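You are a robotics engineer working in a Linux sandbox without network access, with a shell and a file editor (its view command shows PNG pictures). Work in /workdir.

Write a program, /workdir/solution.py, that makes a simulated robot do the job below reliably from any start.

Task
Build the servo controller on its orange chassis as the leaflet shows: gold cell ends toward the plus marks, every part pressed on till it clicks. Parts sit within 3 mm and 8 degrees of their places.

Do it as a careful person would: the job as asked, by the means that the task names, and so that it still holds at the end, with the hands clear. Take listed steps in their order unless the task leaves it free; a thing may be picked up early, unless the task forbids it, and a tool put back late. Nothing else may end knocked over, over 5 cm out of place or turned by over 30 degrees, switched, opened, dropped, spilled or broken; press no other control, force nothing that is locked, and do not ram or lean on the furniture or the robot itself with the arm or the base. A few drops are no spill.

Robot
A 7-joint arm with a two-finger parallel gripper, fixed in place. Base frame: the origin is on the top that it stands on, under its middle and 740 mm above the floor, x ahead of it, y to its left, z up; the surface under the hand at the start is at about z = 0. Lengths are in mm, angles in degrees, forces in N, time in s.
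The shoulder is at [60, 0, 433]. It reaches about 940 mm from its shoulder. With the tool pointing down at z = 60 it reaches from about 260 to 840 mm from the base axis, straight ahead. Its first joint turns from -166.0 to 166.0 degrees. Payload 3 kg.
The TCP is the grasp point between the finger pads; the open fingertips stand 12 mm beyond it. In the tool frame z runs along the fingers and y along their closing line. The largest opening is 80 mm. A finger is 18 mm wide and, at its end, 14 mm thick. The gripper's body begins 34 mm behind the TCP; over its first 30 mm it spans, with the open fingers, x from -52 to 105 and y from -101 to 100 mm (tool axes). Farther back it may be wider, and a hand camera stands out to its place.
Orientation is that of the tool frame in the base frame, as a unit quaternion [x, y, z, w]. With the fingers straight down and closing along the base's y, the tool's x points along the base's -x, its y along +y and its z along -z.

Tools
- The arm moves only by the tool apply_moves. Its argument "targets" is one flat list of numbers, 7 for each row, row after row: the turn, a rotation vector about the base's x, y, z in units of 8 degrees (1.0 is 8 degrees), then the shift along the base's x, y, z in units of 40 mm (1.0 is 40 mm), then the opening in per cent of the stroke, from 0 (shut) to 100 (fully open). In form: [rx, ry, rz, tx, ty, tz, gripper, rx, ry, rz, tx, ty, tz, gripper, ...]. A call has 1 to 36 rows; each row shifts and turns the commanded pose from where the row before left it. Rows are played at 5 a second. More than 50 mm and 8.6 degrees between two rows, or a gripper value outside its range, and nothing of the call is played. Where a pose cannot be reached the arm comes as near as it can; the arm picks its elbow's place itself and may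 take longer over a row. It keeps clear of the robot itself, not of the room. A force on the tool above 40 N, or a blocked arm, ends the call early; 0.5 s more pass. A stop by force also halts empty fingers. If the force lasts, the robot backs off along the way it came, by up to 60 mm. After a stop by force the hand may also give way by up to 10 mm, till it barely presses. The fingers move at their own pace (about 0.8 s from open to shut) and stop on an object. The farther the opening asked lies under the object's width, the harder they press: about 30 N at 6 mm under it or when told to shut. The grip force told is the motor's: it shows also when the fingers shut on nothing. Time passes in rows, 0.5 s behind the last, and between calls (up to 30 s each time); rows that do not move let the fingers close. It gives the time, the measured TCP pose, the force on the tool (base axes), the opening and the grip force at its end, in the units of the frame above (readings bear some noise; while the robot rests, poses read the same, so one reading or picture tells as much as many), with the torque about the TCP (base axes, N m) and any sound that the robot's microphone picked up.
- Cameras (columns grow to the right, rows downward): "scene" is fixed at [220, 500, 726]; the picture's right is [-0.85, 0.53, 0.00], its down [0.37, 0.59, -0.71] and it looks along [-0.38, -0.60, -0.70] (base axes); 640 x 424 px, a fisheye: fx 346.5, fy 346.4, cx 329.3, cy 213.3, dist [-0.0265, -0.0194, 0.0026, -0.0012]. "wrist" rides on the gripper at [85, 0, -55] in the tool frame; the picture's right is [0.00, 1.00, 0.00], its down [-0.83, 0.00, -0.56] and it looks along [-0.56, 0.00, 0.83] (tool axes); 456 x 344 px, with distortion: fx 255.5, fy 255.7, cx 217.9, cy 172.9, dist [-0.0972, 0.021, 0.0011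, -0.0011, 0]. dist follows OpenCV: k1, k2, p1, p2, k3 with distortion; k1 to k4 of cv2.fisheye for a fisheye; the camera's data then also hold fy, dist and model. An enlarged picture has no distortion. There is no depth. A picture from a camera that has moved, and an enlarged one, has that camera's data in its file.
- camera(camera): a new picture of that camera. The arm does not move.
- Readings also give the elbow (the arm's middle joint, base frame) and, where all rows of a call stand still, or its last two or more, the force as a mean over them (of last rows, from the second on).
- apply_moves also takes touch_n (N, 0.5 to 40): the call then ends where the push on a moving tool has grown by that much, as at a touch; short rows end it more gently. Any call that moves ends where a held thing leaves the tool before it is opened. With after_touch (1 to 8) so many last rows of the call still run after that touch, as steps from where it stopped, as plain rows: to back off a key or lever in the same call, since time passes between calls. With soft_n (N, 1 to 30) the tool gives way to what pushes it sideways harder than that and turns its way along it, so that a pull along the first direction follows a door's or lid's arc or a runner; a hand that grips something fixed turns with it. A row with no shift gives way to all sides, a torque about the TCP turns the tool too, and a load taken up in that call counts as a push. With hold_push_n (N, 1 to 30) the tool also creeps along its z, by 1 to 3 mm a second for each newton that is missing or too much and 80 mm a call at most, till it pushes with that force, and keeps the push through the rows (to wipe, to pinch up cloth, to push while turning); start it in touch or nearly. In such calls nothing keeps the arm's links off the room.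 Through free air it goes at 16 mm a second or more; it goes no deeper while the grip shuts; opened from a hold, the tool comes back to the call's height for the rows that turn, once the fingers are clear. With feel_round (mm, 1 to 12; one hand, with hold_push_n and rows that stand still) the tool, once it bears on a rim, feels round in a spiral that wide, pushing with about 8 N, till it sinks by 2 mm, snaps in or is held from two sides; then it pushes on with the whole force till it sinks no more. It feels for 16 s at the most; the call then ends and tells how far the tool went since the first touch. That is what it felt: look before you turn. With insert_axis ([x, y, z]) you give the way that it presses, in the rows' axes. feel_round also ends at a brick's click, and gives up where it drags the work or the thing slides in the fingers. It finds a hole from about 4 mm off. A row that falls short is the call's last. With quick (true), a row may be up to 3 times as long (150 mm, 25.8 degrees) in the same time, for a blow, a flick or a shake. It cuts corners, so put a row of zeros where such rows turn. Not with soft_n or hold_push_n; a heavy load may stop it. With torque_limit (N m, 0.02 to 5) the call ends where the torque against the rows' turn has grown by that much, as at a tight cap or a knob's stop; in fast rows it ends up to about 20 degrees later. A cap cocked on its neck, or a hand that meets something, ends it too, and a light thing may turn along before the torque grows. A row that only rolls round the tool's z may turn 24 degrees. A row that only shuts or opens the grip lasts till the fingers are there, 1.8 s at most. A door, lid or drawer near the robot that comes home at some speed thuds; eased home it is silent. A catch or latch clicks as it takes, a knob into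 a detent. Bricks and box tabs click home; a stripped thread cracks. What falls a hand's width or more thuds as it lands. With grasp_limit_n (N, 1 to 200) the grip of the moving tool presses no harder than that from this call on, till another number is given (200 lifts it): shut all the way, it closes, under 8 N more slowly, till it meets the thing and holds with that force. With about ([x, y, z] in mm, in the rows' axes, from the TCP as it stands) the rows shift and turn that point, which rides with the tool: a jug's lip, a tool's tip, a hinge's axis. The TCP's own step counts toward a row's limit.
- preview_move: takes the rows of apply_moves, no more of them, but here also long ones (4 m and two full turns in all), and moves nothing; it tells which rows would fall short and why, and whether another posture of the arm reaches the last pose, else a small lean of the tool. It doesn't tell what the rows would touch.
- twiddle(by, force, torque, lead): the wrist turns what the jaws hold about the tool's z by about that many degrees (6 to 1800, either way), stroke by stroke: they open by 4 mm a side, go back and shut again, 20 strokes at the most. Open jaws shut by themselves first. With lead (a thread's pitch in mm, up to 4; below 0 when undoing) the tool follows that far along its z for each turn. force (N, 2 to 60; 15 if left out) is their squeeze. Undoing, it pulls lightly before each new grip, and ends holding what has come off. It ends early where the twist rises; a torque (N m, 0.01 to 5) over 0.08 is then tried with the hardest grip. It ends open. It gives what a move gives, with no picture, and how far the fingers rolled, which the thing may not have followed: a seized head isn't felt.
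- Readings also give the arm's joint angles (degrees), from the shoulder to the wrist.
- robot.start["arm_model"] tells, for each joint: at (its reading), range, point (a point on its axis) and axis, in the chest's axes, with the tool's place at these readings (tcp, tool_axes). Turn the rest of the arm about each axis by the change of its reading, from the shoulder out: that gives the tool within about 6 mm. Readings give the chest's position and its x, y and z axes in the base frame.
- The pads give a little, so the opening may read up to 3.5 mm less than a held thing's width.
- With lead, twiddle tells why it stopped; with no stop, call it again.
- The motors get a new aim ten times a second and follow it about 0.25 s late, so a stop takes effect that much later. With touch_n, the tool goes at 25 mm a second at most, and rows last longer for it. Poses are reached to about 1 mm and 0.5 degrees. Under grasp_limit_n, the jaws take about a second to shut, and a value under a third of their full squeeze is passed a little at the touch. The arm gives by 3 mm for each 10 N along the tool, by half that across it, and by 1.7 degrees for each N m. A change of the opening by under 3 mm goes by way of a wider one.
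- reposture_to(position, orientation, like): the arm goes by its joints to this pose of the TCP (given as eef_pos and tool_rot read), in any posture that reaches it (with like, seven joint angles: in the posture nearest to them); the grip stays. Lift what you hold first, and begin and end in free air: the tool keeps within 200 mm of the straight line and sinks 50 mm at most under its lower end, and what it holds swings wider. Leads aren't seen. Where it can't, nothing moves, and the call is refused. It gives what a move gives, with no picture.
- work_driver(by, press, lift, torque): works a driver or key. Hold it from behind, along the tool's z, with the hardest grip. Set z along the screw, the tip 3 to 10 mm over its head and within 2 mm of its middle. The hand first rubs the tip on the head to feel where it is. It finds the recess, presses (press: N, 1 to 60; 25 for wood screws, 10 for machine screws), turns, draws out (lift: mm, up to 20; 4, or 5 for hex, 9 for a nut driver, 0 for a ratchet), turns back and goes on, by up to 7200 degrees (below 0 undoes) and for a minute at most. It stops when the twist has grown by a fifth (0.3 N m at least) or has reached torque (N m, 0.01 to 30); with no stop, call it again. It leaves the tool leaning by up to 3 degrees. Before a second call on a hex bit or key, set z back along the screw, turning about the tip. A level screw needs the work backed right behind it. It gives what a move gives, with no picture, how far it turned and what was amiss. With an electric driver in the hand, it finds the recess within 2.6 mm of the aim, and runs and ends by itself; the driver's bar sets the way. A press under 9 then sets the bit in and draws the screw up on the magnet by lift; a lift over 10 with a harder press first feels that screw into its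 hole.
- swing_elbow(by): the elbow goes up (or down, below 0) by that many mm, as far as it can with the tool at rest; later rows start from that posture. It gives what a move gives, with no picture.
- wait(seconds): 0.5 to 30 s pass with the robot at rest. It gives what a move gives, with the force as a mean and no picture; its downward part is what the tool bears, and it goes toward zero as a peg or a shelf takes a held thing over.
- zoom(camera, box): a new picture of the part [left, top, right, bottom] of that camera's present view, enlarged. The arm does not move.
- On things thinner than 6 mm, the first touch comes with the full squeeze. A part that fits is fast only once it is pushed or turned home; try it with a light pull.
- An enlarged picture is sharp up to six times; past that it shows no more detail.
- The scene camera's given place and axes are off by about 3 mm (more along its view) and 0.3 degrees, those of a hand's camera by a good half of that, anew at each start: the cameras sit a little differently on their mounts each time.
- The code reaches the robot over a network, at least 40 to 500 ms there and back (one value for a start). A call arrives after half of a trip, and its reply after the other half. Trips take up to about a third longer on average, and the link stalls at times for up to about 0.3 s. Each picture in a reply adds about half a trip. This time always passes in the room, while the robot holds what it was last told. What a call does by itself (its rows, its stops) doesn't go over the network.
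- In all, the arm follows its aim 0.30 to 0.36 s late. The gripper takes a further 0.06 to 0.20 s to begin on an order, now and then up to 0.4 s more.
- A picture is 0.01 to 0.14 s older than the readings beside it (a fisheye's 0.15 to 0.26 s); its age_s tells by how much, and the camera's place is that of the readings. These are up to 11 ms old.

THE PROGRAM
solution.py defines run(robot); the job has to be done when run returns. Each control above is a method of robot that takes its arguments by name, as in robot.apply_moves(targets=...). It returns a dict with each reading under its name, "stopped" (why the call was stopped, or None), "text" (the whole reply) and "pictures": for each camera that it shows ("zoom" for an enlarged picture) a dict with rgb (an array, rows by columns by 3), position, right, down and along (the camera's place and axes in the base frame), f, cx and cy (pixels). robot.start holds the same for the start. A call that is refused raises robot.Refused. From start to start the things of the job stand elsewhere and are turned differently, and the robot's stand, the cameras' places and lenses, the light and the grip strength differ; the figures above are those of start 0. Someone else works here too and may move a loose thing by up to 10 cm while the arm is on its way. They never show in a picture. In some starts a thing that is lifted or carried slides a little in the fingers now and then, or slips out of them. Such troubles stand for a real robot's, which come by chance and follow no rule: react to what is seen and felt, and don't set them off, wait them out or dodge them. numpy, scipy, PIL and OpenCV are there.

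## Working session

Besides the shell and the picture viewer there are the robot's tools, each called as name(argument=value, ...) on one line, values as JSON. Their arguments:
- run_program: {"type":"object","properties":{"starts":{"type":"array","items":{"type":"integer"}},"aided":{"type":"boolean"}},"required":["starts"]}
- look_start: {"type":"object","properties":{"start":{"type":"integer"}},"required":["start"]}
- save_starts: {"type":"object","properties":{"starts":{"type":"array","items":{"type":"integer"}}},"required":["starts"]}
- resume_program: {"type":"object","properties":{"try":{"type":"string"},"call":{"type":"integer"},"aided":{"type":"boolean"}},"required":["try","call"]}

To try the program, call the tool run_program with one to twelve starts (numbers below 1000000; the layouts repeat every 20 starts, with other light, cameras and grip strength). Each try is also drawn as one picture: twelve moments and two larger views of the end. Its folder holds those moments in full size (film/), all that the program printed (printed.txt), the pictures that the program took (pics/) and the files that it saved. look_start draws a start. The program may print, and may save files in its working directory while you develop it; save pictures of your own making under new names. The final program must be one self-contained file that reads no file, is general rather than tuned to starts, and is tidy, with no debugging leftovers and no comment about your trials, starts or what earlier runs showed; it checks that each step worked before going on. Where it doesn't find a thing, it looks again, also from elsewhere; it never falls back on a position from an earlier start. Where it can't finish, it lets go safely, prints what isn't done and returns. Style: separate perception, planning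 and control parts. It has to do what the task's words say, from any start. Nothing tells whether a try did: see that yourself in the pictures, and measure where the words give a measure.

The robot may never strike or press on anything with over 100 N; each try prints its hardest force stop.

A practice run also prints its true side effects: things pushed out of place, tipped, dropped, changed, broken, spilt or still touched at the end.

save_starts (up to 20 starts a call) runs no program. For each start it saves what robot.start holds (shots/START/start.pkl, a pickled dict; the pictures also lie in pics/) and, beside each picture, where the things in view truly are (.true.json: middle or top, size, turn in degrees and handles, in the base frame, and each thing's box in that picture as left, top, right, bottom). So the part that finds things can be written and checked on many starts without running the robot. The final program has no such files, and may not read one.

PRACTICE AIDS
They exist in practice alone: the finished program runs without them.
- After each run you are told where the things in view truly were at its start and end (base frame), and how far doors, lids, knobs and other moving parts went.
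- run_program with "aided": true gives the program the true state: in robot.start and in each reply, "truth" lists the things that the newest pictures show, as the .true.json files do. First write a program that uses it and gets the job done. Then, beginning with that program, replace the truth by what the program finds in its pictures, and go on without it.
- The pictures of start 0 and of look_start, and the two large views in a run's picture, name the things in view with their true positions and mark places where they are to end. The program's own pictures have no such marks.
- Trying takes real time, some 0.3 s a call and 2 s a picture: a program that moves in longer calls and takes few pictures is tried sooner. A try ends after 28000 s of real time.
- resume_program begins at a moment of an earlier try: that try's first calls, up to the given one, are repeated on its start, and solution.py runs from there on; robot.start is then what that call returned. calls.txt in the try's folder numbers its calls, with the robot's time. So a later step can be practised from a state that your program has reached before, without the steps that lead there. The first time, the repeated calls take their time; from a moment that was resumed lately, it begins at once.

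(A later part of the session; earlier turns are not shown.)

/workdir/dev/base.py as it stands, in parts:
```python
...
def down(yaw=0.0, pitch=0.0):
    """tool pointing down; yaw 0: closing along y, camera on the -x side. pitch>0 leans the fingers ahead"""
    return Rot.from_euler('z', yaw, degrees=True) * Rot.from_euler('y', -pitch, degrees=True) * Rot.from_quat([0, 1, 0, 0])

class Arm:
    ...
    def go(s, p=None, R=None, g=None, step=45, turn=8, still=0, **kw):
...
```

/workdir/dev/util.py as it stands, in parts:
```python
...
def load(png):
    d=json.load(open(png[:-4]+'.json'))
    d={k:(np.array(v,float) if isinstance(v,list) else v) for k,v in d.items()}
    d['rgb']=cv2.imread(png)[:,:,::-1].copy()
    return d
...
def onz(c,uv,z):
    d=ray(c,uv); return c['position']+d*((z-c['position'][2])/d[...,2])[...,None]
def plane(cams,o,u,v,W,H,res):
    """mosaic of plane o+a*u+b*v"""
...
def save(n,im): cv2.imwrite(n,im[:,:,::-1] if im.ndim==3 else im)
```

View /workdir/dev/m.png

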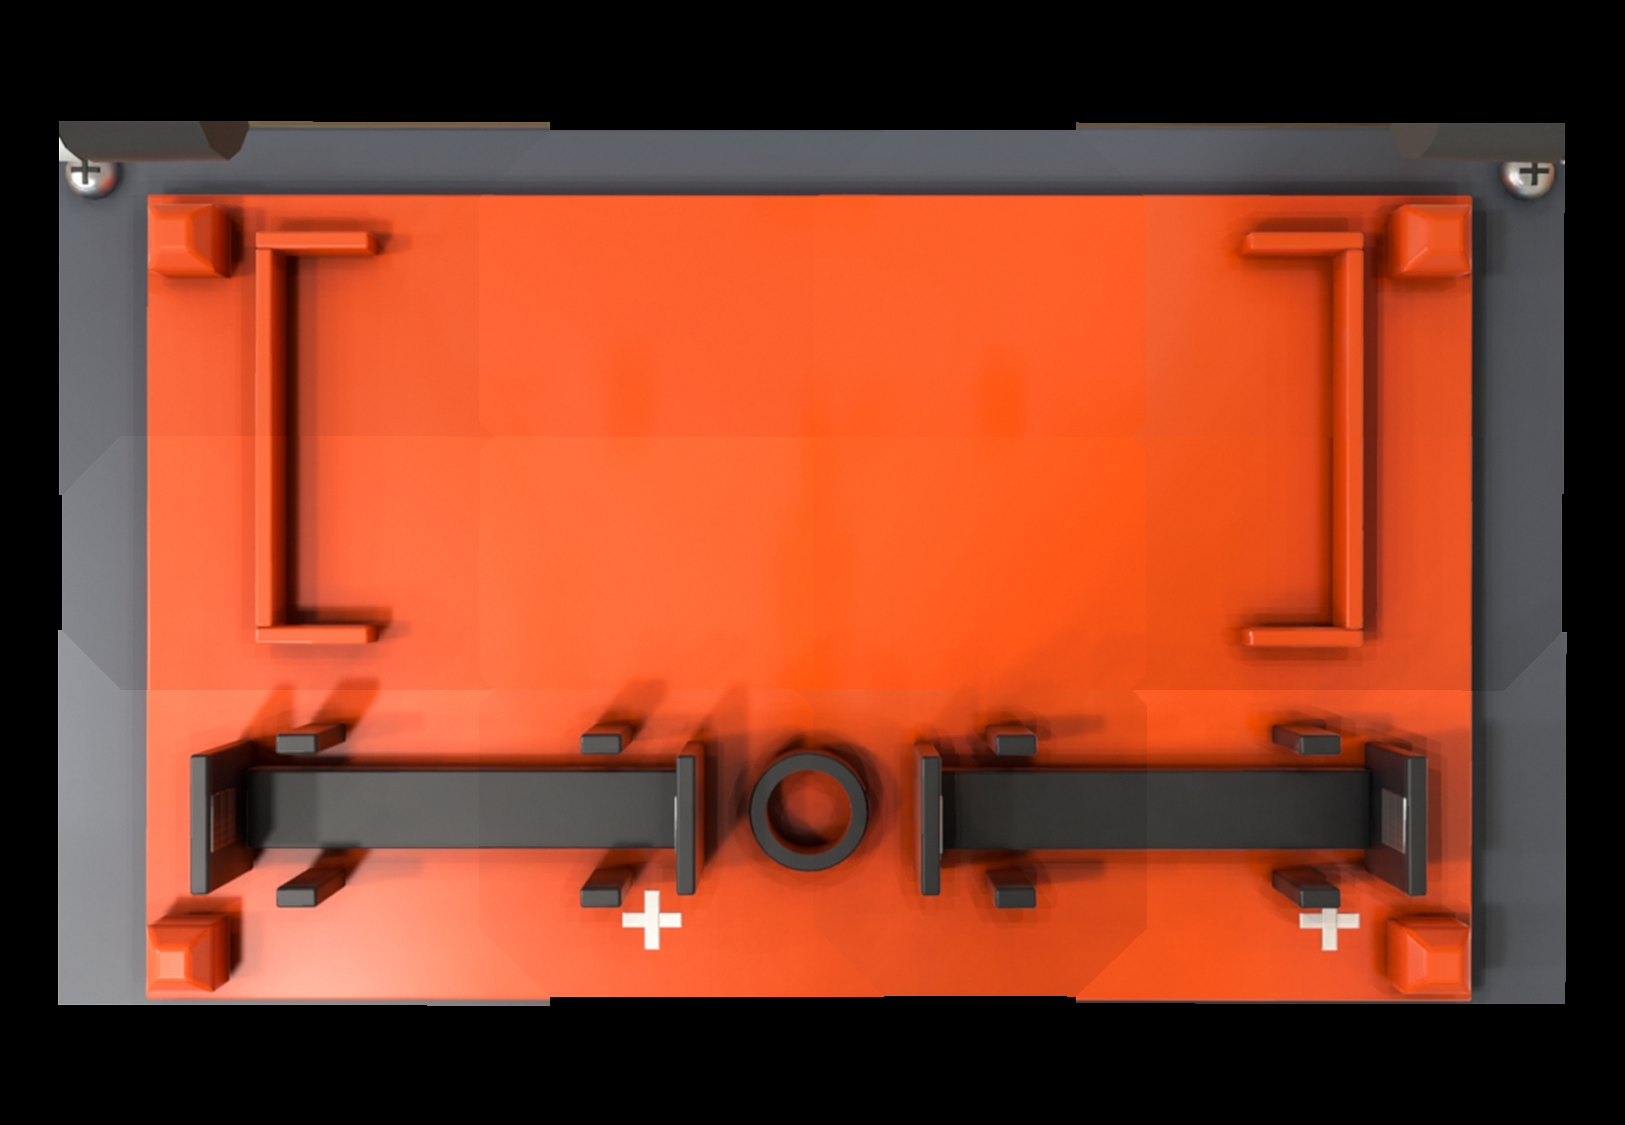

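View /workdir/dev/m2.png

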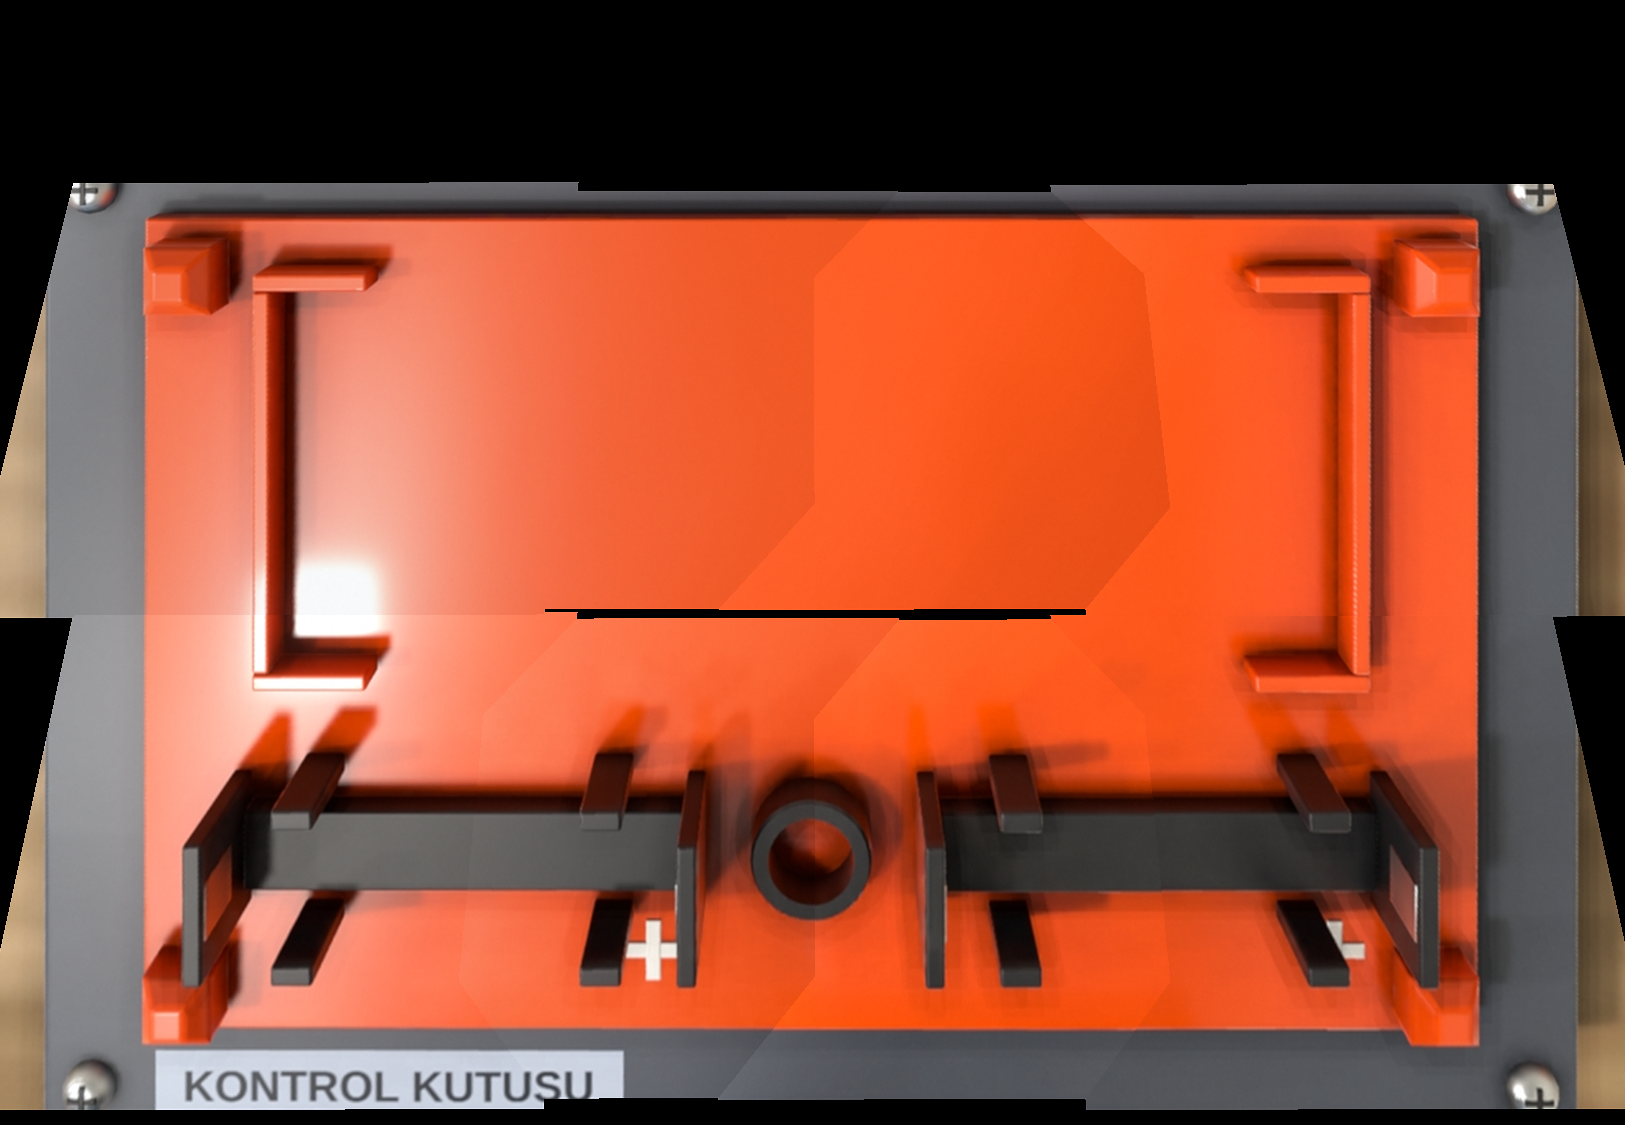

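```bash
cd /workdir/dev; python3 - <<'E'
from util import *
Z=sorted(glob.glob('../runs/006_start0/pics/*zoom.png'))
c1=load(Z[0]);c2=load(Z[12])
def tri(a,b):
    A=np.zeros((3,3));B=np.zeros(3)
    for c,p in ((c1,a),(c2,b)):
        P=np.array([365-p[1]*.16,80-p[0]*.16,14]);d=P-c['position'];d/=np.linalg.norm(d)
        M=np.eye(3)-np.outer(d,d);A+=M;B+=M@P
    X=np.linalg.solve(A,B); return np.array([-(X[1]+50),X[0]-275,X[2]]).round(1)
for n,a,b in [('plate FL',(146,998),(145,1028)),('plate FR',(1472,998),(1478,1028)),('plate BL',(148,196),(146,218)),('plate BR',(1472,196),(1478,218)),('plus1',(652,920),(653,950)),('plus2',(1329,921),(1335,950)),
 ('wall1 a',(191,757),(183,848)),('wall1 b',(191,893),(184,986)),('wall1 in',(206,893),(199,986)),('wall2 in',(677,893),(678,986)),('wall2 out',(695,893),(696,986)),('wall3 out',(922,893),(926,986)),('wall3 in',(939,893),(944,986)),('wall4 in',(1410,893),(1421,986)),('wall4 out',(1426,893),(1438,986)),
 ('post1',(295,744),(291,820)),('post1f',(295,898),(291,976)),('post2',(600,744),(600,820)),('post3',(1016,745),(1022,822)),('post4',(1320,745),(1330,822)),('post1c',(277,735),(272,811)),('post1d',(315,753),(311,829)),
 ('ring',(809,812),(811,860)),('ringL',(751,812),(752,860)),('ringLi',(767,812),(768,860)),('bed',(500,770),(500,813)),('bed',(500,848),(500,889)),('brack',(257,233),(254,277)),('brack',(257,642),(254,689)),('brackR',(1363,233),(1370,277)),('brack in',(272,400),(269,446)),('corner',(172,235),(168,287)),('screw',(85,170),(83,190))]:
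    print(n,tri(a,b))
a=np.hstack([load(p)['rgb'] for p in Z[20:23]][::1]); b=np.hstack([load(p)['rgb'] for p in Z[23:26]])
im=plane([load(p) for p in Z[20:23]],np.array([319,287,6])+90*np.array([-.956,-.292,0])+36*np.array([-.292,.956,0]),[.956,.292,0],[.292,-.956,0],180,72,180/1368)
c=np.hstack([load(f'../runs/006_start0/pics/{n}_wrist.png')['rgb'] for n in ('028','032','038')])
save('m.png',np.vstack([im,b[::-1,::-1],c]))
print(load(Z[20])['position'],load(Z[23])['position'])
E
```

```text
plate FL [-102.4  -67.    22.9]
plate FR [101.8 -67.   22.7]
plate BL [-102.9   56.8   21.4]
plate BR [102.3  56.8  21.5]
plus1 [-24.5 -54.9  23. ]
plus2 [ 79.9 -55.2  22.6]
wall1 a [-88.4 -27.6  39.5]
wall1 b [-88.3 -46.9  39.5]
wall1 in [-86.2 -46.9  39.5]
wall2 in [-19.1 -46.9  39.5]
wall2 out [-16.5 -46.9  39.5]
wall3 out [ 15.8 -46.9  39.5]
wall3 in [ 18.2 -46.9  39.5]
wall4 in [ 85.3 -47.   39.5]
wall4 out [ 87.6 -47.   39.5]
post1 [-74.8 -26.2  35.8]
post1f [-74.8 -48.5  35.9]
post2 [-30.6 -26.2  35.8]
post3 [ 29.7 -26.3  36. ]
post4 [ 73.8 -26.3  36. ]
post1c [-77.5 -24.9  35.8]
post1d [-72.  -27.5  35.8]
ring [ -0.4 -37.4  28.2]
ringL [ -9.1 -37.4  28.2]
ringLi [ -6.7 -37.4  28.2]
bed [-47.1 -31.3  26.9]
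bed [-47.2 -43.2  26.2]
brack [-83.3  49.5  28.2]
brack [-83.3 -11.9  28.3]
brackR [82.8 49.5 28.3]
brack in [-81.   24.4  28.5]
corner [-95.   48.7  30.6]
screw [-112.9   61.    20.8]
[320.5 286.9 204.7] [319.6 163.5 186.7]
```

View /workdir/dev/m.png

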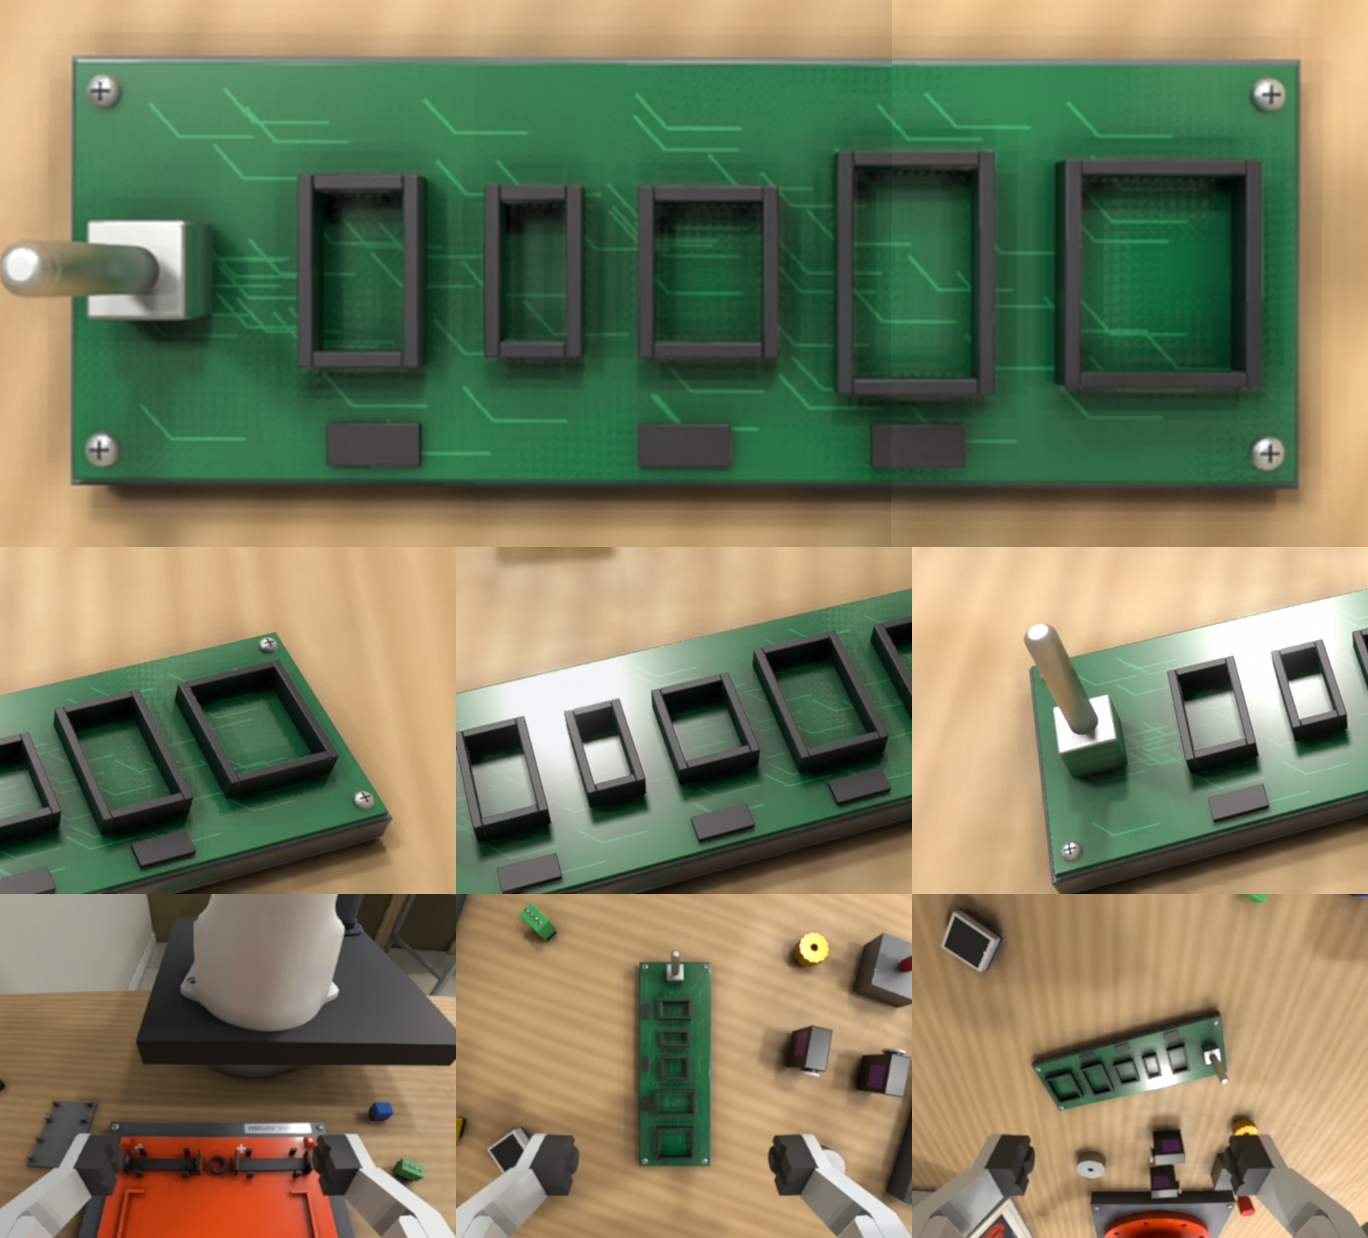

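```bash
cd /workdir/dev; cat > kin0.py <<'E'
import numpy as np
from scipy.spatial.transform import Rotation as Rot
def fk(qr, tcp=99.7, s5=1, s7=1, o7=45):
    q=np.radians([qr[0],qr[1],qr[2],-qr[3],s5*qr[4],180-qr[5],s7*qr[6]+o7])
    a=[0,0,0,82.5,-82.5,0,88];d=[333,0,316,0,384,0,0];al=np.radians([0,-90,90,90,-90,90,90])
    T=np.eye(4);T[:3,3]=[60,0,100];out=[]
    for i in range(7):
        c,s,ca,sa=np.cos(q[i]),np.sin(q[i]),np.cos(al[i]),np.sin(al[i])
        T=T@np.array([[c,-s,0,a[i]],[s*ca,c*ca,-sa,-sa*d[i]],[s*sa,c*sa,ca,ca*d[i]],[0,0,0,1]]);out.append(T)
    E=np.eye(4);E[:3,:3]=Rot.from_euler('z',135,degrees=True).as_matrix();E[2,3]=107+tcp
    return T@E,out
if __name__=='__main__':
    import pickle
    for s in range(0,20,2):
        d=pickle.load(open(f'../shots/{s}/start.pkl','rb'))
        T,o=fk(d['joint angles'])
        print(s,(T[:3,3]-d['eef_pos']).round(1),(Rot.from_matrix(T[:3,:3])*Rot.from_quat(d['tool_rot']).inv()).as_rotvec(degrees=True).round(2),(o[3][:3,3]-d['elbow']).round(1))
    for q,p in [([27.8, 42.0, -31.1, 125.9, 13.0, 79.2, -18.6],[371.2, -49.8, 121.2]),([48.9, 15.2, -2.9, 160.8, 8.4, 4.0, -52.2],[319.2, 248.2, 132.2]),([17.5, -43.5, -39.8, 173.7, -46.1, 27.5, 20.1],[400.8, -50.2, 339.9])]:
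        print(fk(q)[0][:3,3]-p)
E
python3 kin0.py
cd ..; cat dev/base.py > solution.py; cat >> solution.py <<'E'
def run(robot):
    a=Arm(robot)
    c=robot.start['pictures']['scene']
    def shot(P,h):
        d=np.array(P)-c['position'];x,y,z=d@c['right'],d@c['down'],d@c['along']
        r=np.hypot(x,y);th=np.arctan2(r,z);u=c['cx']+c['f']*th*x/r;v=c['cy']+c['f']*th*y/r;h=h*c['f']/np.linalg.norm(d)
        robot.zoom(camera='scene',box=[max(0,u-1.5*h),max(0,v-h),min(640,u+1.5*h),min(424,v+h)])
    # tool axis square to the line of sight
    P=np.array([360,-170,150.])
    v=P+[0,0,60]-c['position'];v/=np.linalg.norm(v)
    z=np.array([0,0,-1.]);z-=v*(z@v);z/=np.linalg.norm(z)
    for x in (v,np.cross(v,z)):
        R=Rot.from_matrix(np.c_[x,np.cross(z,x),z])
        for g in (100,20):
            r=a.go(P,R,g=g,still=5); print(r['eef_pos'],r['tool_rot'],r['gripper_width'],r['joint angles'])
            shot(P-z*60,130) if g==100 else shot(P-z*20,50)
    a.go([400,0,200],down(0,0),g=100)
    shot([60,0,130],200)
E
```

```text
0 [ 0.1 -0.2  0.3] [-0.01  0.04  0.01] [-1.   1.8  0.4]
2 [ 0.2 -0.1  0.3] [ 0.01 -0.04  0.05] [-1.8 -1.8 -0.3]
4 [ 0.3 -0.7  0.6] [ 0.04 -0.06  0.01] [-0.7  1.   1. ]
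6 [-0.2  0.5  0.4] [-0.01  0.01  0.02] [0.  1.4 1.8]
8 [ 0.2 -0.   0.2] [-0.02 -0.01  0.08] [1.9 2.8 1.8]
10 [0.1 0.3 0.4] [-0.01  0.01  0.07] [-1.   0.   1.1]
12 [0.5 0.5 0.3] [-0.01  0.01  0.07] [1.1 0.1 0.9]
14 [-0.3 -0.3  0.2] [-0.02  0.01 -0.  ] [-0.4 -1.   0.2]
16 [-0.4 -0.   0. ] [ 0.02  0.01 -0.02] [2.  0.  0.3]
18 [0.3 0.2 0.5] [ 0.01 -0.   -0.05] [0.9 1.7 0.4]
[ 0.0649926  -0.49486594  0.26142947]
[0.22641976 0.18909536 0.33491111]
[-0.53301339  0.2490311  -0.00089376]
```

run_program(starts=[11], aided=true)

```text
start 11: the program ran to its end; ended at 19 s after 10 calls; force stops 0; side effects: none; picture: runs/007_start11/film.png
truly, at the start (base frame, mm): main board middle [412.0, -173.0, 26.0], turned 59.0 degrees; display module middle [695.0, 46.0, 9.0], turned 14.0 degrees; driver module middle [394.0, 220.0, 11.0], turned -88.0 degrees; relay middle [321.0, 222.0, 11.0], turned 20.0 degrees; fuse middle [569.0, 1.0, 10.0], turned 75.0 degrees; terminal block middle [478.0, 134.0, 10.0], turned 6.0 degrees; buzzer middle [507.0, 94.0, 9.0], turned 105.0 degrees; lithium cell middle [98.0, -255.0, 9.0], turned 118.0 degrees; lithium cell middle [281.0, -145.0, 9.0], turned -129.0 degrees; controller hood middle [209.0, -363.0, 29.0], turned -142.0 degrees; knob middle [175.0, -219.0, 9.0], turned -160.0 degrees; thumb nut middle [612.0, 329.0, 7.0], turned -135.0 degrees; joint servo middle [680.0, 281.0, 16.0], turned 51.0 degrees; index pin middle [658.0, 382.0, 33.0], turned -135.0 degrees; pin stand middle [658.0, 382.0, 11.0], turned -135.0 degrees; joint servo middle [723.0, 330.0, 16.0], turned -129.0 degrees
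truly, at the end (base frame, mm): main board middle [412.0, -173.0, 26.0], turned 59.0 degrees; display module middle [695.0, 46.0, 9.0], turned 14.0 degrees; driver module middle [394.0, 220.0, 11.0], turned -88.0 degrees; relay middle [321.0, 222.0, 11.0], turned 20.0 degrees; fuse middle [569.0, 1.0, 10.0], turned 75.0 degrees; terminal block middle [478.0, 134.0, 10.0], turned 6.0 degrees; buzzer middle [507.0, 94.0, 9.0], turned 105.0 degrees; lithium cell middle [98.0, -255.0, 9.0], turned 118.0 degrees; lithium cell middle [281.0, -145.0, 9.0], turned -129.0 degrees; controller hood middle [209.0, -363.0, 29.0], turned -142.0 degrees; knob middle [175.0, -219.0, 9.0], turned -160.0 degrees; cell rest middle [187.0, -88.0, 7.0], turned -135.0 degrees; servo controller leaflet middle [591.0, -238.0, 133.0], turned -135.0 degrees; thumb nut middle [612.0, 329.0, 7.0], turned -135.0 degrees; joint servo middle [680.0, 281.0, 16.0], turned 51.0 degrees
[358.9, -169.4, 149.9] [0.771, 0.51, -0.32, 0.209] 80.1 [-102.5, -65.0, 120.3, 155.8, 48.7, 29.5, 82.3]
[358.9, -169.3, 149.9] [0.772, 0.509, -0.317, 0.209] 15.5 [-102.5, -64.8, 120.4, 155.9, 49.1, 29.1, 82.2]
[360.0, -168.9, 150.3] [0.185, 0.906, -0.374, -0.077] 79.9 [-111.3, -50.2, 119.0, 158.9, 15.3, 20.4, 15.8]
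[360.1, -168.9, 150.3] [0.185, 0.906, -0.374, -0.077] 15.8 [-111.3, -50.2, 119.0, 158.8, 15.3, 20.4, 15.8]
```

```bash
cd /workdir/dev; python3 - <<'E'
from util import *
from scipy.spatial.transform import Rotation as Rot
Z=sorted(glob.glob('../runs/007_start11/pics/*zoom.png'))
poses=[([358.9, -169.4, 149.9],[0.771, 0.51, -0.32, 0.209])]*2+[([360.0, -168.9, 150.3],[0.185, 0.906, -0.374, -0.077])]*2
ims=[]
for i,(p,q) in enumerate(poses):
    c=load(Z[i]);R=Rot.from_quat(q).as_matrix();ax=R[:,1] if i<2 else R[:,0]
    W=280 if i%2==0 else 100; res=W/600; z0=-190 if i%2==0 else -65
    im=plane([c],np.array(p)-ax*W/2+R[:,2]*z0,ax,R[:,2],W,W*.8,res)[:480,:600].copy()
    st=20 if i%2==0 else 10
    for k in range(-200,200,st):
        u=int((k+W/2)/res);v=int((k-z0)/res)
        cv2.line(im,(u,470),(u,480),(255,0,0),1);cv2.line(im,(0,v),(10,v),(255,0,0),1)
        cv2.putText(im,str(k),(12,v+4),0,.35,(0,0,255),1);cv2.putText(im,str(k),(u-10,466),0,.35,(0,0,255),1)
    cv2.drawMarker(im,(300,int(-z0/res)),(255,0,0))
    ims.append(im)
b=load(Z[4])['rgb'];b=cv2.resize(b,(600,int(b.shape[0]*600/b.shape[1])));b=np.vstack([b,np.zeros((960-b.shape[0],600,3),np.uint8)])
save('m.png',np.hstack([np.vstack([np.hstack(ims[:2]),np.hstack(ims[2:])]),b]))
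c=load('../runs/006_start0/pics/028_wrist.png')
print(onz(c,[137,147],100),onz(c,[177,24],100),onz(c,[300,150],100),onz(c,[440,152],100),onz(c,[265,133],100),onz(c,[360,25],100))
for z in (60,70,80): print(z,onz(c,[143,169],z),onz(c,[440,172],z))
print(onz(c,[255,182],0))
E
```

```text
[ 144.42960971 -129.03885998  100.        ] [-199.67115462 -128.32864379  100.        ] [148.09464922  30.5053687  100.        ] [148.18902436 181.32873256 100.        ] [123.24323174  -0.8999963  100.        ] [-220.46655222  239.43883564  100.        ]
60 [ 137.78315156 -133.12434554   60.        ] [140.78580537 214.13921281  60.        ]
70 [ 146.66916235 -129.18365846   70.        ] [149.52998084 201.67633077  70.        ]
80 [ 155.55517314 -125.24297137   80.        ] [158.2741563  189.21344873  80.        ]
[107.83250671   1.26086968   0.        ]
```

View /workdir/dev/m.png

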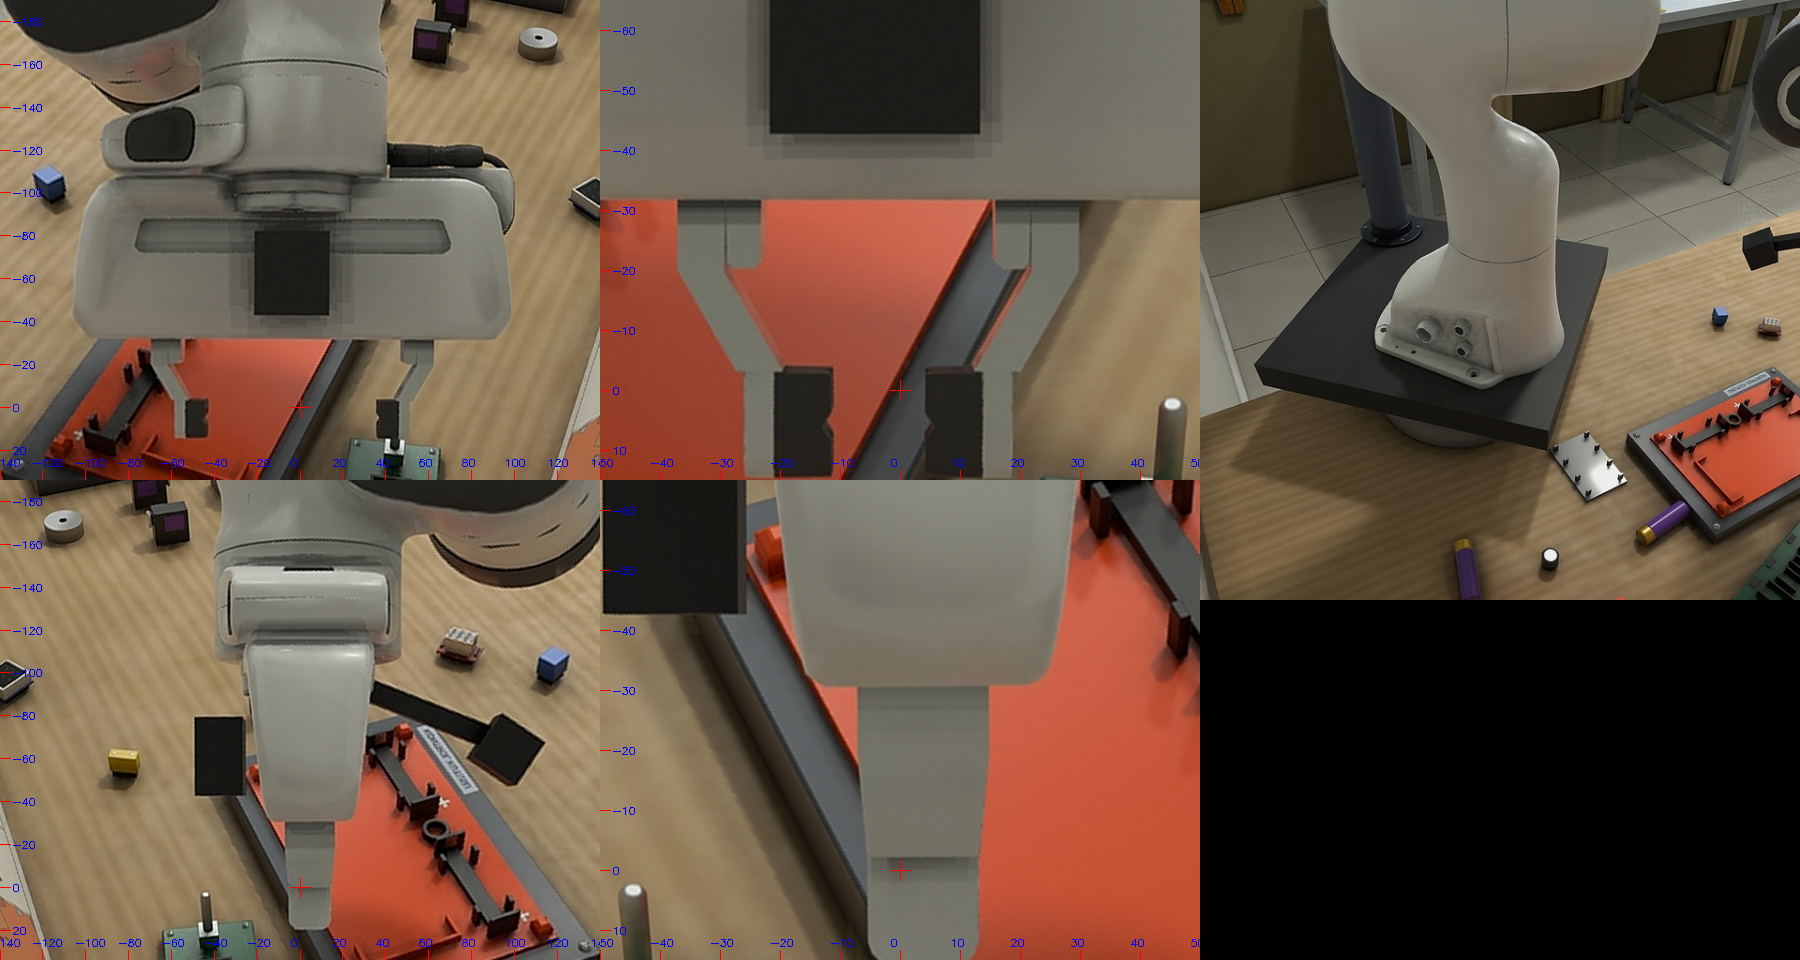

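```bash
cd /workdir/dev; cat > kin.py <<'E'
SHOULDER = np.array([60.0, 0.0, 433.0])
LIMITS = np.array([[-164, 164], [-99, 99], [-164, 164], [6, 174], [-164, 164], [-33, 179], [-209, 119]], float)
JOINT_SIGN = np.array([1, 1, 1, -1, 1, -1, 1])
JOINT_ZERO = np.array([0, 0, 0, 0, 0, 180, 45])
DH = [(0, 0, 0), (0, 0, -90), (0, 316, 90), (82.5, 0, 90), (-82.5, 384, -90), (0, 0, 90), (88, 0, 90)]
TOOL_LENGTH = 207.0

def pose(p=(0, 0, 0), yaw=0.0, pitch=0.0, roll=0.0):
    T = np.eye(4)
    T[:3, :3] = Rot.from_euler('ZYX', [yaw, pitch, roll], degrees=True).as_matrix()
    T[:3, 3] = p
    return T
FLANGE_TO_TOOL = pose((0, 0, TOOL_LENGTH), 135)

def link_frames(q):
    th = np.radians(np.atleast_2d(q) * JOINT_SIGN + JOINT_ZERO)
    T, frames = np.broadcast_to(pose(SHOULDER), (len(th), 4, 4)), []
    for (a, d, twist), c, s in zip(DH, np.cos(th).T, np.sin(th).T):
        ca, sa = np.cos(np.radians(twist)), np.sin(np.radians(twist))
        A = np.zeros((len(th), 4, 4))
        A[:, 0, 0], A[:, 0, 1] = c, -s
        A[:, 1, 0], A[:, 1, 1], A[:, 1, 2] = s * ca, c * ca, -sa
        A[:, 2, 0], A[:, 2, 1], A[:, 2, 2] = s * sa, c * sa, ca
        A[:, :, 3] = a, -sa * d, ca * d, 1
        T = T @ A
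        frames.append(T)
    return np.stack(frames + [T @ FLANGE_TO_TOOL], 1)

def inverse_kinematics(T, last):
    """(4 branches, n, 7) joint readings for tool pose T and the given angles of the last joint; nan where none"""
    F = T @ np.linalg.inv(FLANGE_TO_TOOL)
    t7 = np.radians(last + JOINT_ZERO[6])
    x6 = np.outer(np.cos(t7), F[:3, 0]) - np.outer(np.sin(t7), F[:3, 1])
    y6 = -F[:3, 2]
    y5 = -np.cross(x6, y6)
    v = F[:3, 3] - 88 * x6 - SHOULDER
    dot = lambda a, b: (a * b).sum(-1)
    kc, ks = 384 * 316 - 82.5 ** 2, 82.5 * 700
    out = []
    with np.errstate(invalid='ignore'):
        t4 = -np.arccos((dot(v, v) - 316 ** 2 - 384 ** 2 - 2 * 82.5 ** 2) / (2 * np.hypot(kc, ks))) - np.arctan2(ks, kc)
        c4, s4 = np.cos(t4)[:, None], np.sin(t4)[:, None]
        A, B = 316 * s4 + 82.5 * c4 - 82.5, 316 * c4 - 82.5 * s4 + 384
        vx, vy = dot(v, x6), v @ y6
        for wrist in (1, -1):
            t6 = np.arctan2(vx, vy) + wrist * np.arccos(B[:, 0] / np.hypot(vx, vy))
            c6, s6 = np.cos(t6)[:, None], np.sin(t6)[:, None]
            z5, x5 = s6 * x6 + c6 * y6, c6 * x6 - s6 * y6
            x4 = (v - B * z5) / A
            t5 = np.arctan2(-dot(x4, y5), dot(x4, x5))
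            x3, z3 = c4 * x4 - s4 * z5, s4 * x4 + c4 * z5
            for side in (1, -1):
                t1, t2 = np.arctan2(side * z3[:, 1], side * z3[:, 0]), side * np.arccos(z3[:, 2])
                x2 = np.c_[np.cos(t1) * np.cos(t2), np.sin(t1) * np.cos(t2), -np.sin(t2)]
                t3 = np.arctan2(x3[:, 1] * np.cos(t1) - x3[:, 0] * np.sin(t1), dot(x3, x2))
                q = (np.degrees(np.c_[t1, t2, t3, t4, t5, t6, t7]) - JOINT_ZERO) * JOINT_SIGN
                middle = LIMITS.mean(1)
                out.append((q - middle + 180) % 360 - 180 + middle)
    return np.array(out)

def limit_margin(q):
    return np.minimum(q - LIMITS[:, 0], LIMITS[:, 1] - q).min(-1)

def downward(p, yaw=0.0, pitch=0.0, roll=0.0):
    return pose(p, yaw, 180 + pitch, roll)
E
cat base.py kin.py > t.py; cat >> t.py <<'E'
np.set_printoptions(suppress=True,precision=0,linewidth=150)
for p,yaw in [((238,0,40),180),((294,0,40),90)]:
    T=downward(p,yaw)
    Q=inverse_kinematics(T,np.arange(-205,119,15.)).reshape(-1,7)
    Q=Q[limit_margin(Q)>0]
    F=link_frames(Q); print(abs(F[:,7]-T).max())
    for q,f in zip(Q,F): 
        if q[1]>0: print(q,'W',f[4,:3,3],'E',f[3,:3,3],limit_margin(q).round())
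E
python3 t.py
```

```text
4.263256414560601e-13
[ 153.   94.  -22.  174.  158.   88. -205.] W [158.  37. 247.] E [-201.  170.  335.] 0.0
[-141.   89.   30.  173. -150.   83. -145.] W [166. -50. 247.] E [-162. -230.  367.] 1.0
[-124.   78.   38.  171. -141.   71. -130.] W [181. -67. 247.] E [ -78. -296.  433.] 3.0
[-106.   65.   40.  168. -135.   57. -115.] W [201. -80. 247.] E [  26. -316.  508.] 6.0
[ -87.   53.   37.  165. -134.   42. -100.] W [223. -87. 247.] E [ 126. -289.  569.] 9.0
[ -68.   45.   30.  163. -136.   31.  -85.] W [246. -88. 247.] E [ 201. -237.  607.] 11.0
[ -51.   40.   22.  160. -141.   23.  -70.] W [268. -83. 247.] E [ 250. -183.  626.] 14.0
[ -36.   38.   15.  158. -148.   17.  -55.] W [288. -72. 247.] E [ 279. -134.  635.] 16.0
[ -24.   37.    9.  156. -156.   14.  -40.] W [305. -57. 247.] E [297. -92. 638.] 8.0
[ 21.  36.  -8. 156. 159.  13.  35.] W [310.  50. 247.] E [301.  80. 639.] 5.0
[ 32.  37. -13. 157. 151.  16.  50.] W [295.  67. 247.] E [286. 120. 636.] 13.0
[ 45.  39. -19. 159. 143.  20.  65.] W [275.  80. 247.] E [261. 166. 630.] 15.0
[ 62.  43. -27. 162. 138.  28.  80.] W [253.  87. 247.] E [220. 219. 615.] 12.0
[ 80.  50. -35. 164. 134.  38.  95.] W [230.  88. 247.] E [155. 273. 585.] 10.0
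[ 99.  61. -40. 167. 134.  52. 110.] W [208.  83. 247.] E [ 62. 312. 531.] 7.0
5.684341886080801e-13
[ -18.   43.   20.  168.   26.  -32. -115.] W [214.  37. 247.] E [328. -55. 611.] 1.0
[  -7.   41.    8.  170.   11.  -30. -100.] W [207.  15. 247.] E [328. -21. 619.] 3.0
[  4.  40.  -4. 170.  -5. -30. -85.] W [206.  -8. 247.] E [327.  11. 620.] 3.0
[ 14.  42. -16. 169. -21. -31. -70.] W [211. -30. 247.] E [328.  44. 615.] 2.0
[  32.   37.  -13.  152.  136.   11. -205.] W [331.  80. 247.] E [287. 120. 635.] 4.0
[  48.   40.  -23.  154.  128.   19. -190.] W [309.  87. 247.] E [259. 172. 627.] 19.0
[  69.   47.  -36.  157.  124.   31. -175.] W [286.  88. 247.] E [204. 242. 599.] 17.0
[  92.   62.  -46.  161.  124.   50. -160.] W [264.  83. 247.] E [109. 308. 529.] 13.0
[ 112.   82.  -47.  164.  130.   71. -145.] W [244.  72. 247.] E [ -7. 319. 421.] 10.0
[ 131.   99.  -40.  166.  141.   88. -130.] W [227.  57. 247.] E [-100.  262.  321.] 0.0
[-119.   88.   45.  165. -133.   78.  -40.] W [237. -67. 247.] E [ -42. -307.  385.] 9.0
[ -99.   69.   47.  162. -125.   57.  -25.] W [257. -80. 247.] E [  70. -320.  495.] 12.0
[ -77.   51.   40.  159. -123.   37.  -10.] W [279. -87. 247.] E [ 177. -267.  581.] 15.0
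[ -55.   42.   27.  155. -126.   22.    5.] W [302. -88. 247.] E [ 244. -194.  621.] 19.0
[ -37.   38.   16.  152. -133.   13.   20.] W [324. -83. 247.] E [ 279. -135.  634.] 22.0
[ -24.   37.    8.  150. -142.    8.   35.] W [344. -72. 247.] E [298. -94. 636.] 22.0
[ -15.   37.    4.  148. -152.    5.   50.] W [361. -57. 247.] E [308. -62. 636.] 12.0
[  -9.   37.    2.  146. -162.    4.   65.] W [374. -37. 247.] E [314. -37. 635.] 2.0
```

```bash
cd /workdir; cat dev/base.py dev/kin.py > solution.py; cat >> solution.py <<'E'
def run(robot):
    np.set_printoptions(suppress=True,precision=1,linewidth=150)
    a=Arm(robot)
    def ik(T,like):
        Q=inverse_kinematics(T,np.arange(-205,119,2.)).reshape(-1,7); Q=Q[limit_margin(Q)>0]
        return Q[np.argmin(np.linalg.norm(Q-like,axis=1))]
    def rep(T,like):
        q=ik(T,like); t=a.last['t']
        try: r=robot.reposture_to(position=T[:3,3].tolist(),orientation=Rot.from_matrix(T[:3,:3]).as_quat().tolist(),like=q.tolist())
        except robot.Refused as e: print('refused',T[:3,3],q,e); return
        a.last=r; a.p=T[:3,3].copy(); a.R=Rot.from_matrix(T[:3,:3])
        print('rep',T[:3,3],q,'->',r['joint angles'],r['eef_pos'],r['stopped'],round(r['t']-t,1)); return r
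    def pv(step,n): print('  pv',step,robot.preview_move(targets=[0,0,0,step[0]/40,step[1]/40,step[2]/40,100]*n)['text'])
    def go(p):
        r=a.go(p,step=20,still=2); print('  go',p,r['eef_pos'],r['joint angles'],r['stopped'])
    a.go([380,-100,300])
    r=rep(downward((260,0,200),180),[-51,40,22,160,-141,23,-70]); print(r and r['text'])
    rep(downward((238,0,120),180),[-51,40,22,160,-141,23,-70])
    go([238,0,60]); pv([-5,0,0],20); pv([0,0,-5],10); 
    r=robot.wait(seconds=5); print(r['joint angles'])
    go([238,-100,60]); go([238,100,60]); pv([-5,0,0],20); go([238,0,120]); pv([-5,0,0],20)
    rep(downward((294,0,120),90),[-37,38,16,152,-133,13,20])
    go([294,0,60]); pv([-5,0,0],20)
    rep(downward((294,0,120),-90),[-37,38,16,152,-133,13,-160])
    go([294,0,60]); pv([-5,0,0],20)
    rep(downward((294,0,120),0),[0,40,0,170,0,-20,0])
    rep(downward((340,0,120),0),[0,40,0,170,0,-20,0])
E
```

```text
(no output)
```

run_program(starts=[0], aided=true)

```text
start 0: the program ran to its end; ended at 40 s after 20 calls; force stops 0; side effects: none; picture: runs/008_start0/film.png
truly, at the start (base frame, mm): main board middle [319.0, 287.0, 26.0], turned -163.0 degrees; display module middle [423.0, 185.0, 9.0], turned 52.0 degrees; driver module middle [398.0, 69.0, 11.0], turned -120.0 degrees; relay middle [172.0, 147.0, 11.0], turned -2.0 degrees; fuse middle [424.0, 128.0, 10.0], turned 91.0 degrees; terminal block middle [243.0, 151.0, 10.0], turned 152.0 degrees; lithium cell middle [397.0, 7.0, 9.0], turned -137.0 degrees; lithium cell middle [374.0, -137.0, 9.0], turned 117.0 degrees; controller hood middle [369.0, -402.0, 29.0], turned 153.0 degrees; servo controller leaflet middle [586.0, -50.0, 133.0], turned -90.0 degrees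; cell rest middle [195.0, -230.0, 7.0], turned -90.0 degrees
truly, at the end (base frame, mm): main board middle [319.0, 287.0, 26.0], turned -163.0 degrees; display module middle [423.0, 185.0, 9.0], turned 52.0 degrees; driver module middle [398.0, 69.0, 11.0], turned -120.0 degrees; relay middle [172.0, 147.0, 11.0], turned -2.0 degrees; fuse middle [424.0, 128.0, 10.0], turned 91.0 degrees; terminal block middle [243.0, 151.0, 10.0], turned 152.0 degrees; buzzer middle [340.0, -200.0, 9.0], turned -177.0 degrees; lithium cell middle [397.0, 7.0, 9.0], turned -137.0 degrees; lithium cell middle [374.0, -137.0, 9.0], turned 117.0 degrees; servo controller leaflet middle [586.0, -50.0, 133.0], turned -90.0 degrees; cell rest middle [195.0, -230.0, 7.0], turned -90.0 degrees; joint servo middle [282.0, 380.0, 16.0], turned 96.0 degrees; thumb nut middle [200.0, 365.0, 7.0], turned -90.0 degrees; counterweight middle [365.0, 425.0, 7.0], turned -90.0 degrees
st position: [-0.2, -0.0, 432.9]
chest axes: [[1.0, 0.0, 0.0], [0.0, 1.0, 0.0], [0.0, 0.0, 1.0]]
rep [238.   0. 120.] [ -45.6   16.3   20.2  169.1 -129.     7.2  -77. ] -> [-44.1, 16.4, 19.1, 168.8, -130.1, 6.7, -75.4] [238.1, 0.3, 119.9] None 2.7
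  go [238, 0, 60] [238.4, 0.1, 60.4] [-47.9, 34.1, 21.2, 162.0, -140.4, 18.3, -68.2] None
  pv [-5, 0, 0] would fall short: row 7, 8, 9, 10, 11, 12, 13, 14, 15, 16, 17, 18, 19, 20 (row 7: the arm would meet the robot's body; short by 5.0 mm and 0.0 degrees; no clear posture reaches the last pose from here)
  pv [0, 0, -5] every row is in reach
[-47.9, 34.1, 21.2, 162.0, -140.4, 18.3, -68.2]
  go [238, -100, 60] [237.6, -100.6, 60.0] [-53.2, 32.2, 8.3, 155.2, -148.9, 8.2, -77.0] None
  go [238, 100, 60] [238.0, 99.4, 60.3] [-37.9, 39.6, 33.9, 162.5, -127.7, 26.5, -59.8] None
  pv [-5, 0, 0] would fall short: row 12, 13, 14, 15, 16, 17, 18, 19, 20 (row 12: the arm would meet the robot's body; short by 4.0 mm and 0.0 degrees; no clear posture reaches the last pose from here)
  go [238, 0, 120] [238.1, 0.6, 120.5] [-47.2, 16.4, 21.5, 169.3, -128.6, 7.4, -77.7] None
  pv [-5, 0, 0] would fall short: row 6, 7, 8, 9, 10, 11, 12, 13, 14, 15, 16, 17, 18, 19, 20 (row 6: the arm would meet the robot's body; short by 5.0 mm and 0.0 degrees; no clear posture reaches the last pose from here)
rep [294.   0. 120.] [ -31.2   16.8    9.5  164.3 -109.1    2.9   -3. ] -> [-31.1, 16.8, 9.4, 164.5, -108.3, 3.0, -3.7] [293.8, 0.3, 119.9] None 2.8
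  go [294, 0, 60] [293.9, 0.1, 59.8] [-39.1, 33.5, 17.6, 155.5, -127.9, 12.4, 14.1] None
  pv [-5, 0, 0] would fall short: row 7, 8, 9, 10, 11, 12, 13, 14, 15, 16, 17, 18, 19, 20 (row 7: the arm would meet the robot's body; short by 5.0 mm and 0.0 degrees; no clear posture reaches the last pose from here)
rep [294.   0. 120.] [ -31.2   16.8    9.5  164.3 -109.1    2.9 -183. ] -> [-26.9, 16.8, 5.5, 164.1, -109.4, 1.7, -182.2] [293.7, -0.3, 120.1] None 5.6
  go [294, 0, 60] [294.3, 0.9, 59.9] [-37.6, 33.4, 16.6, 155.2, -128.5, 11.7, -164.4] None
  pv [-5, 0, 0] would fall short: row 9, 10, 11, 12, 13, 14, 15, 16, 17, 18, 19, 20 (row 9: the arm would meet the robot's body; short by 5.0 mm and 0.0 degrees; no clear posture reaches the last pose from here)
refused [294.   0. 120.] [ 32.5  21.8 -45.8 173.8 -59.5 -18.   47. ] it found no way there; nothing moved
rep [340.   0. 120.] [ -0.3  14.5   0.7 172.8   1.4  -7.3  -1. ] -> [0.5, 14.4, -1.6, 172.7, -3.7, -7.0, 2.7] [340.2, -0.0, 120.2] None 4.9
```

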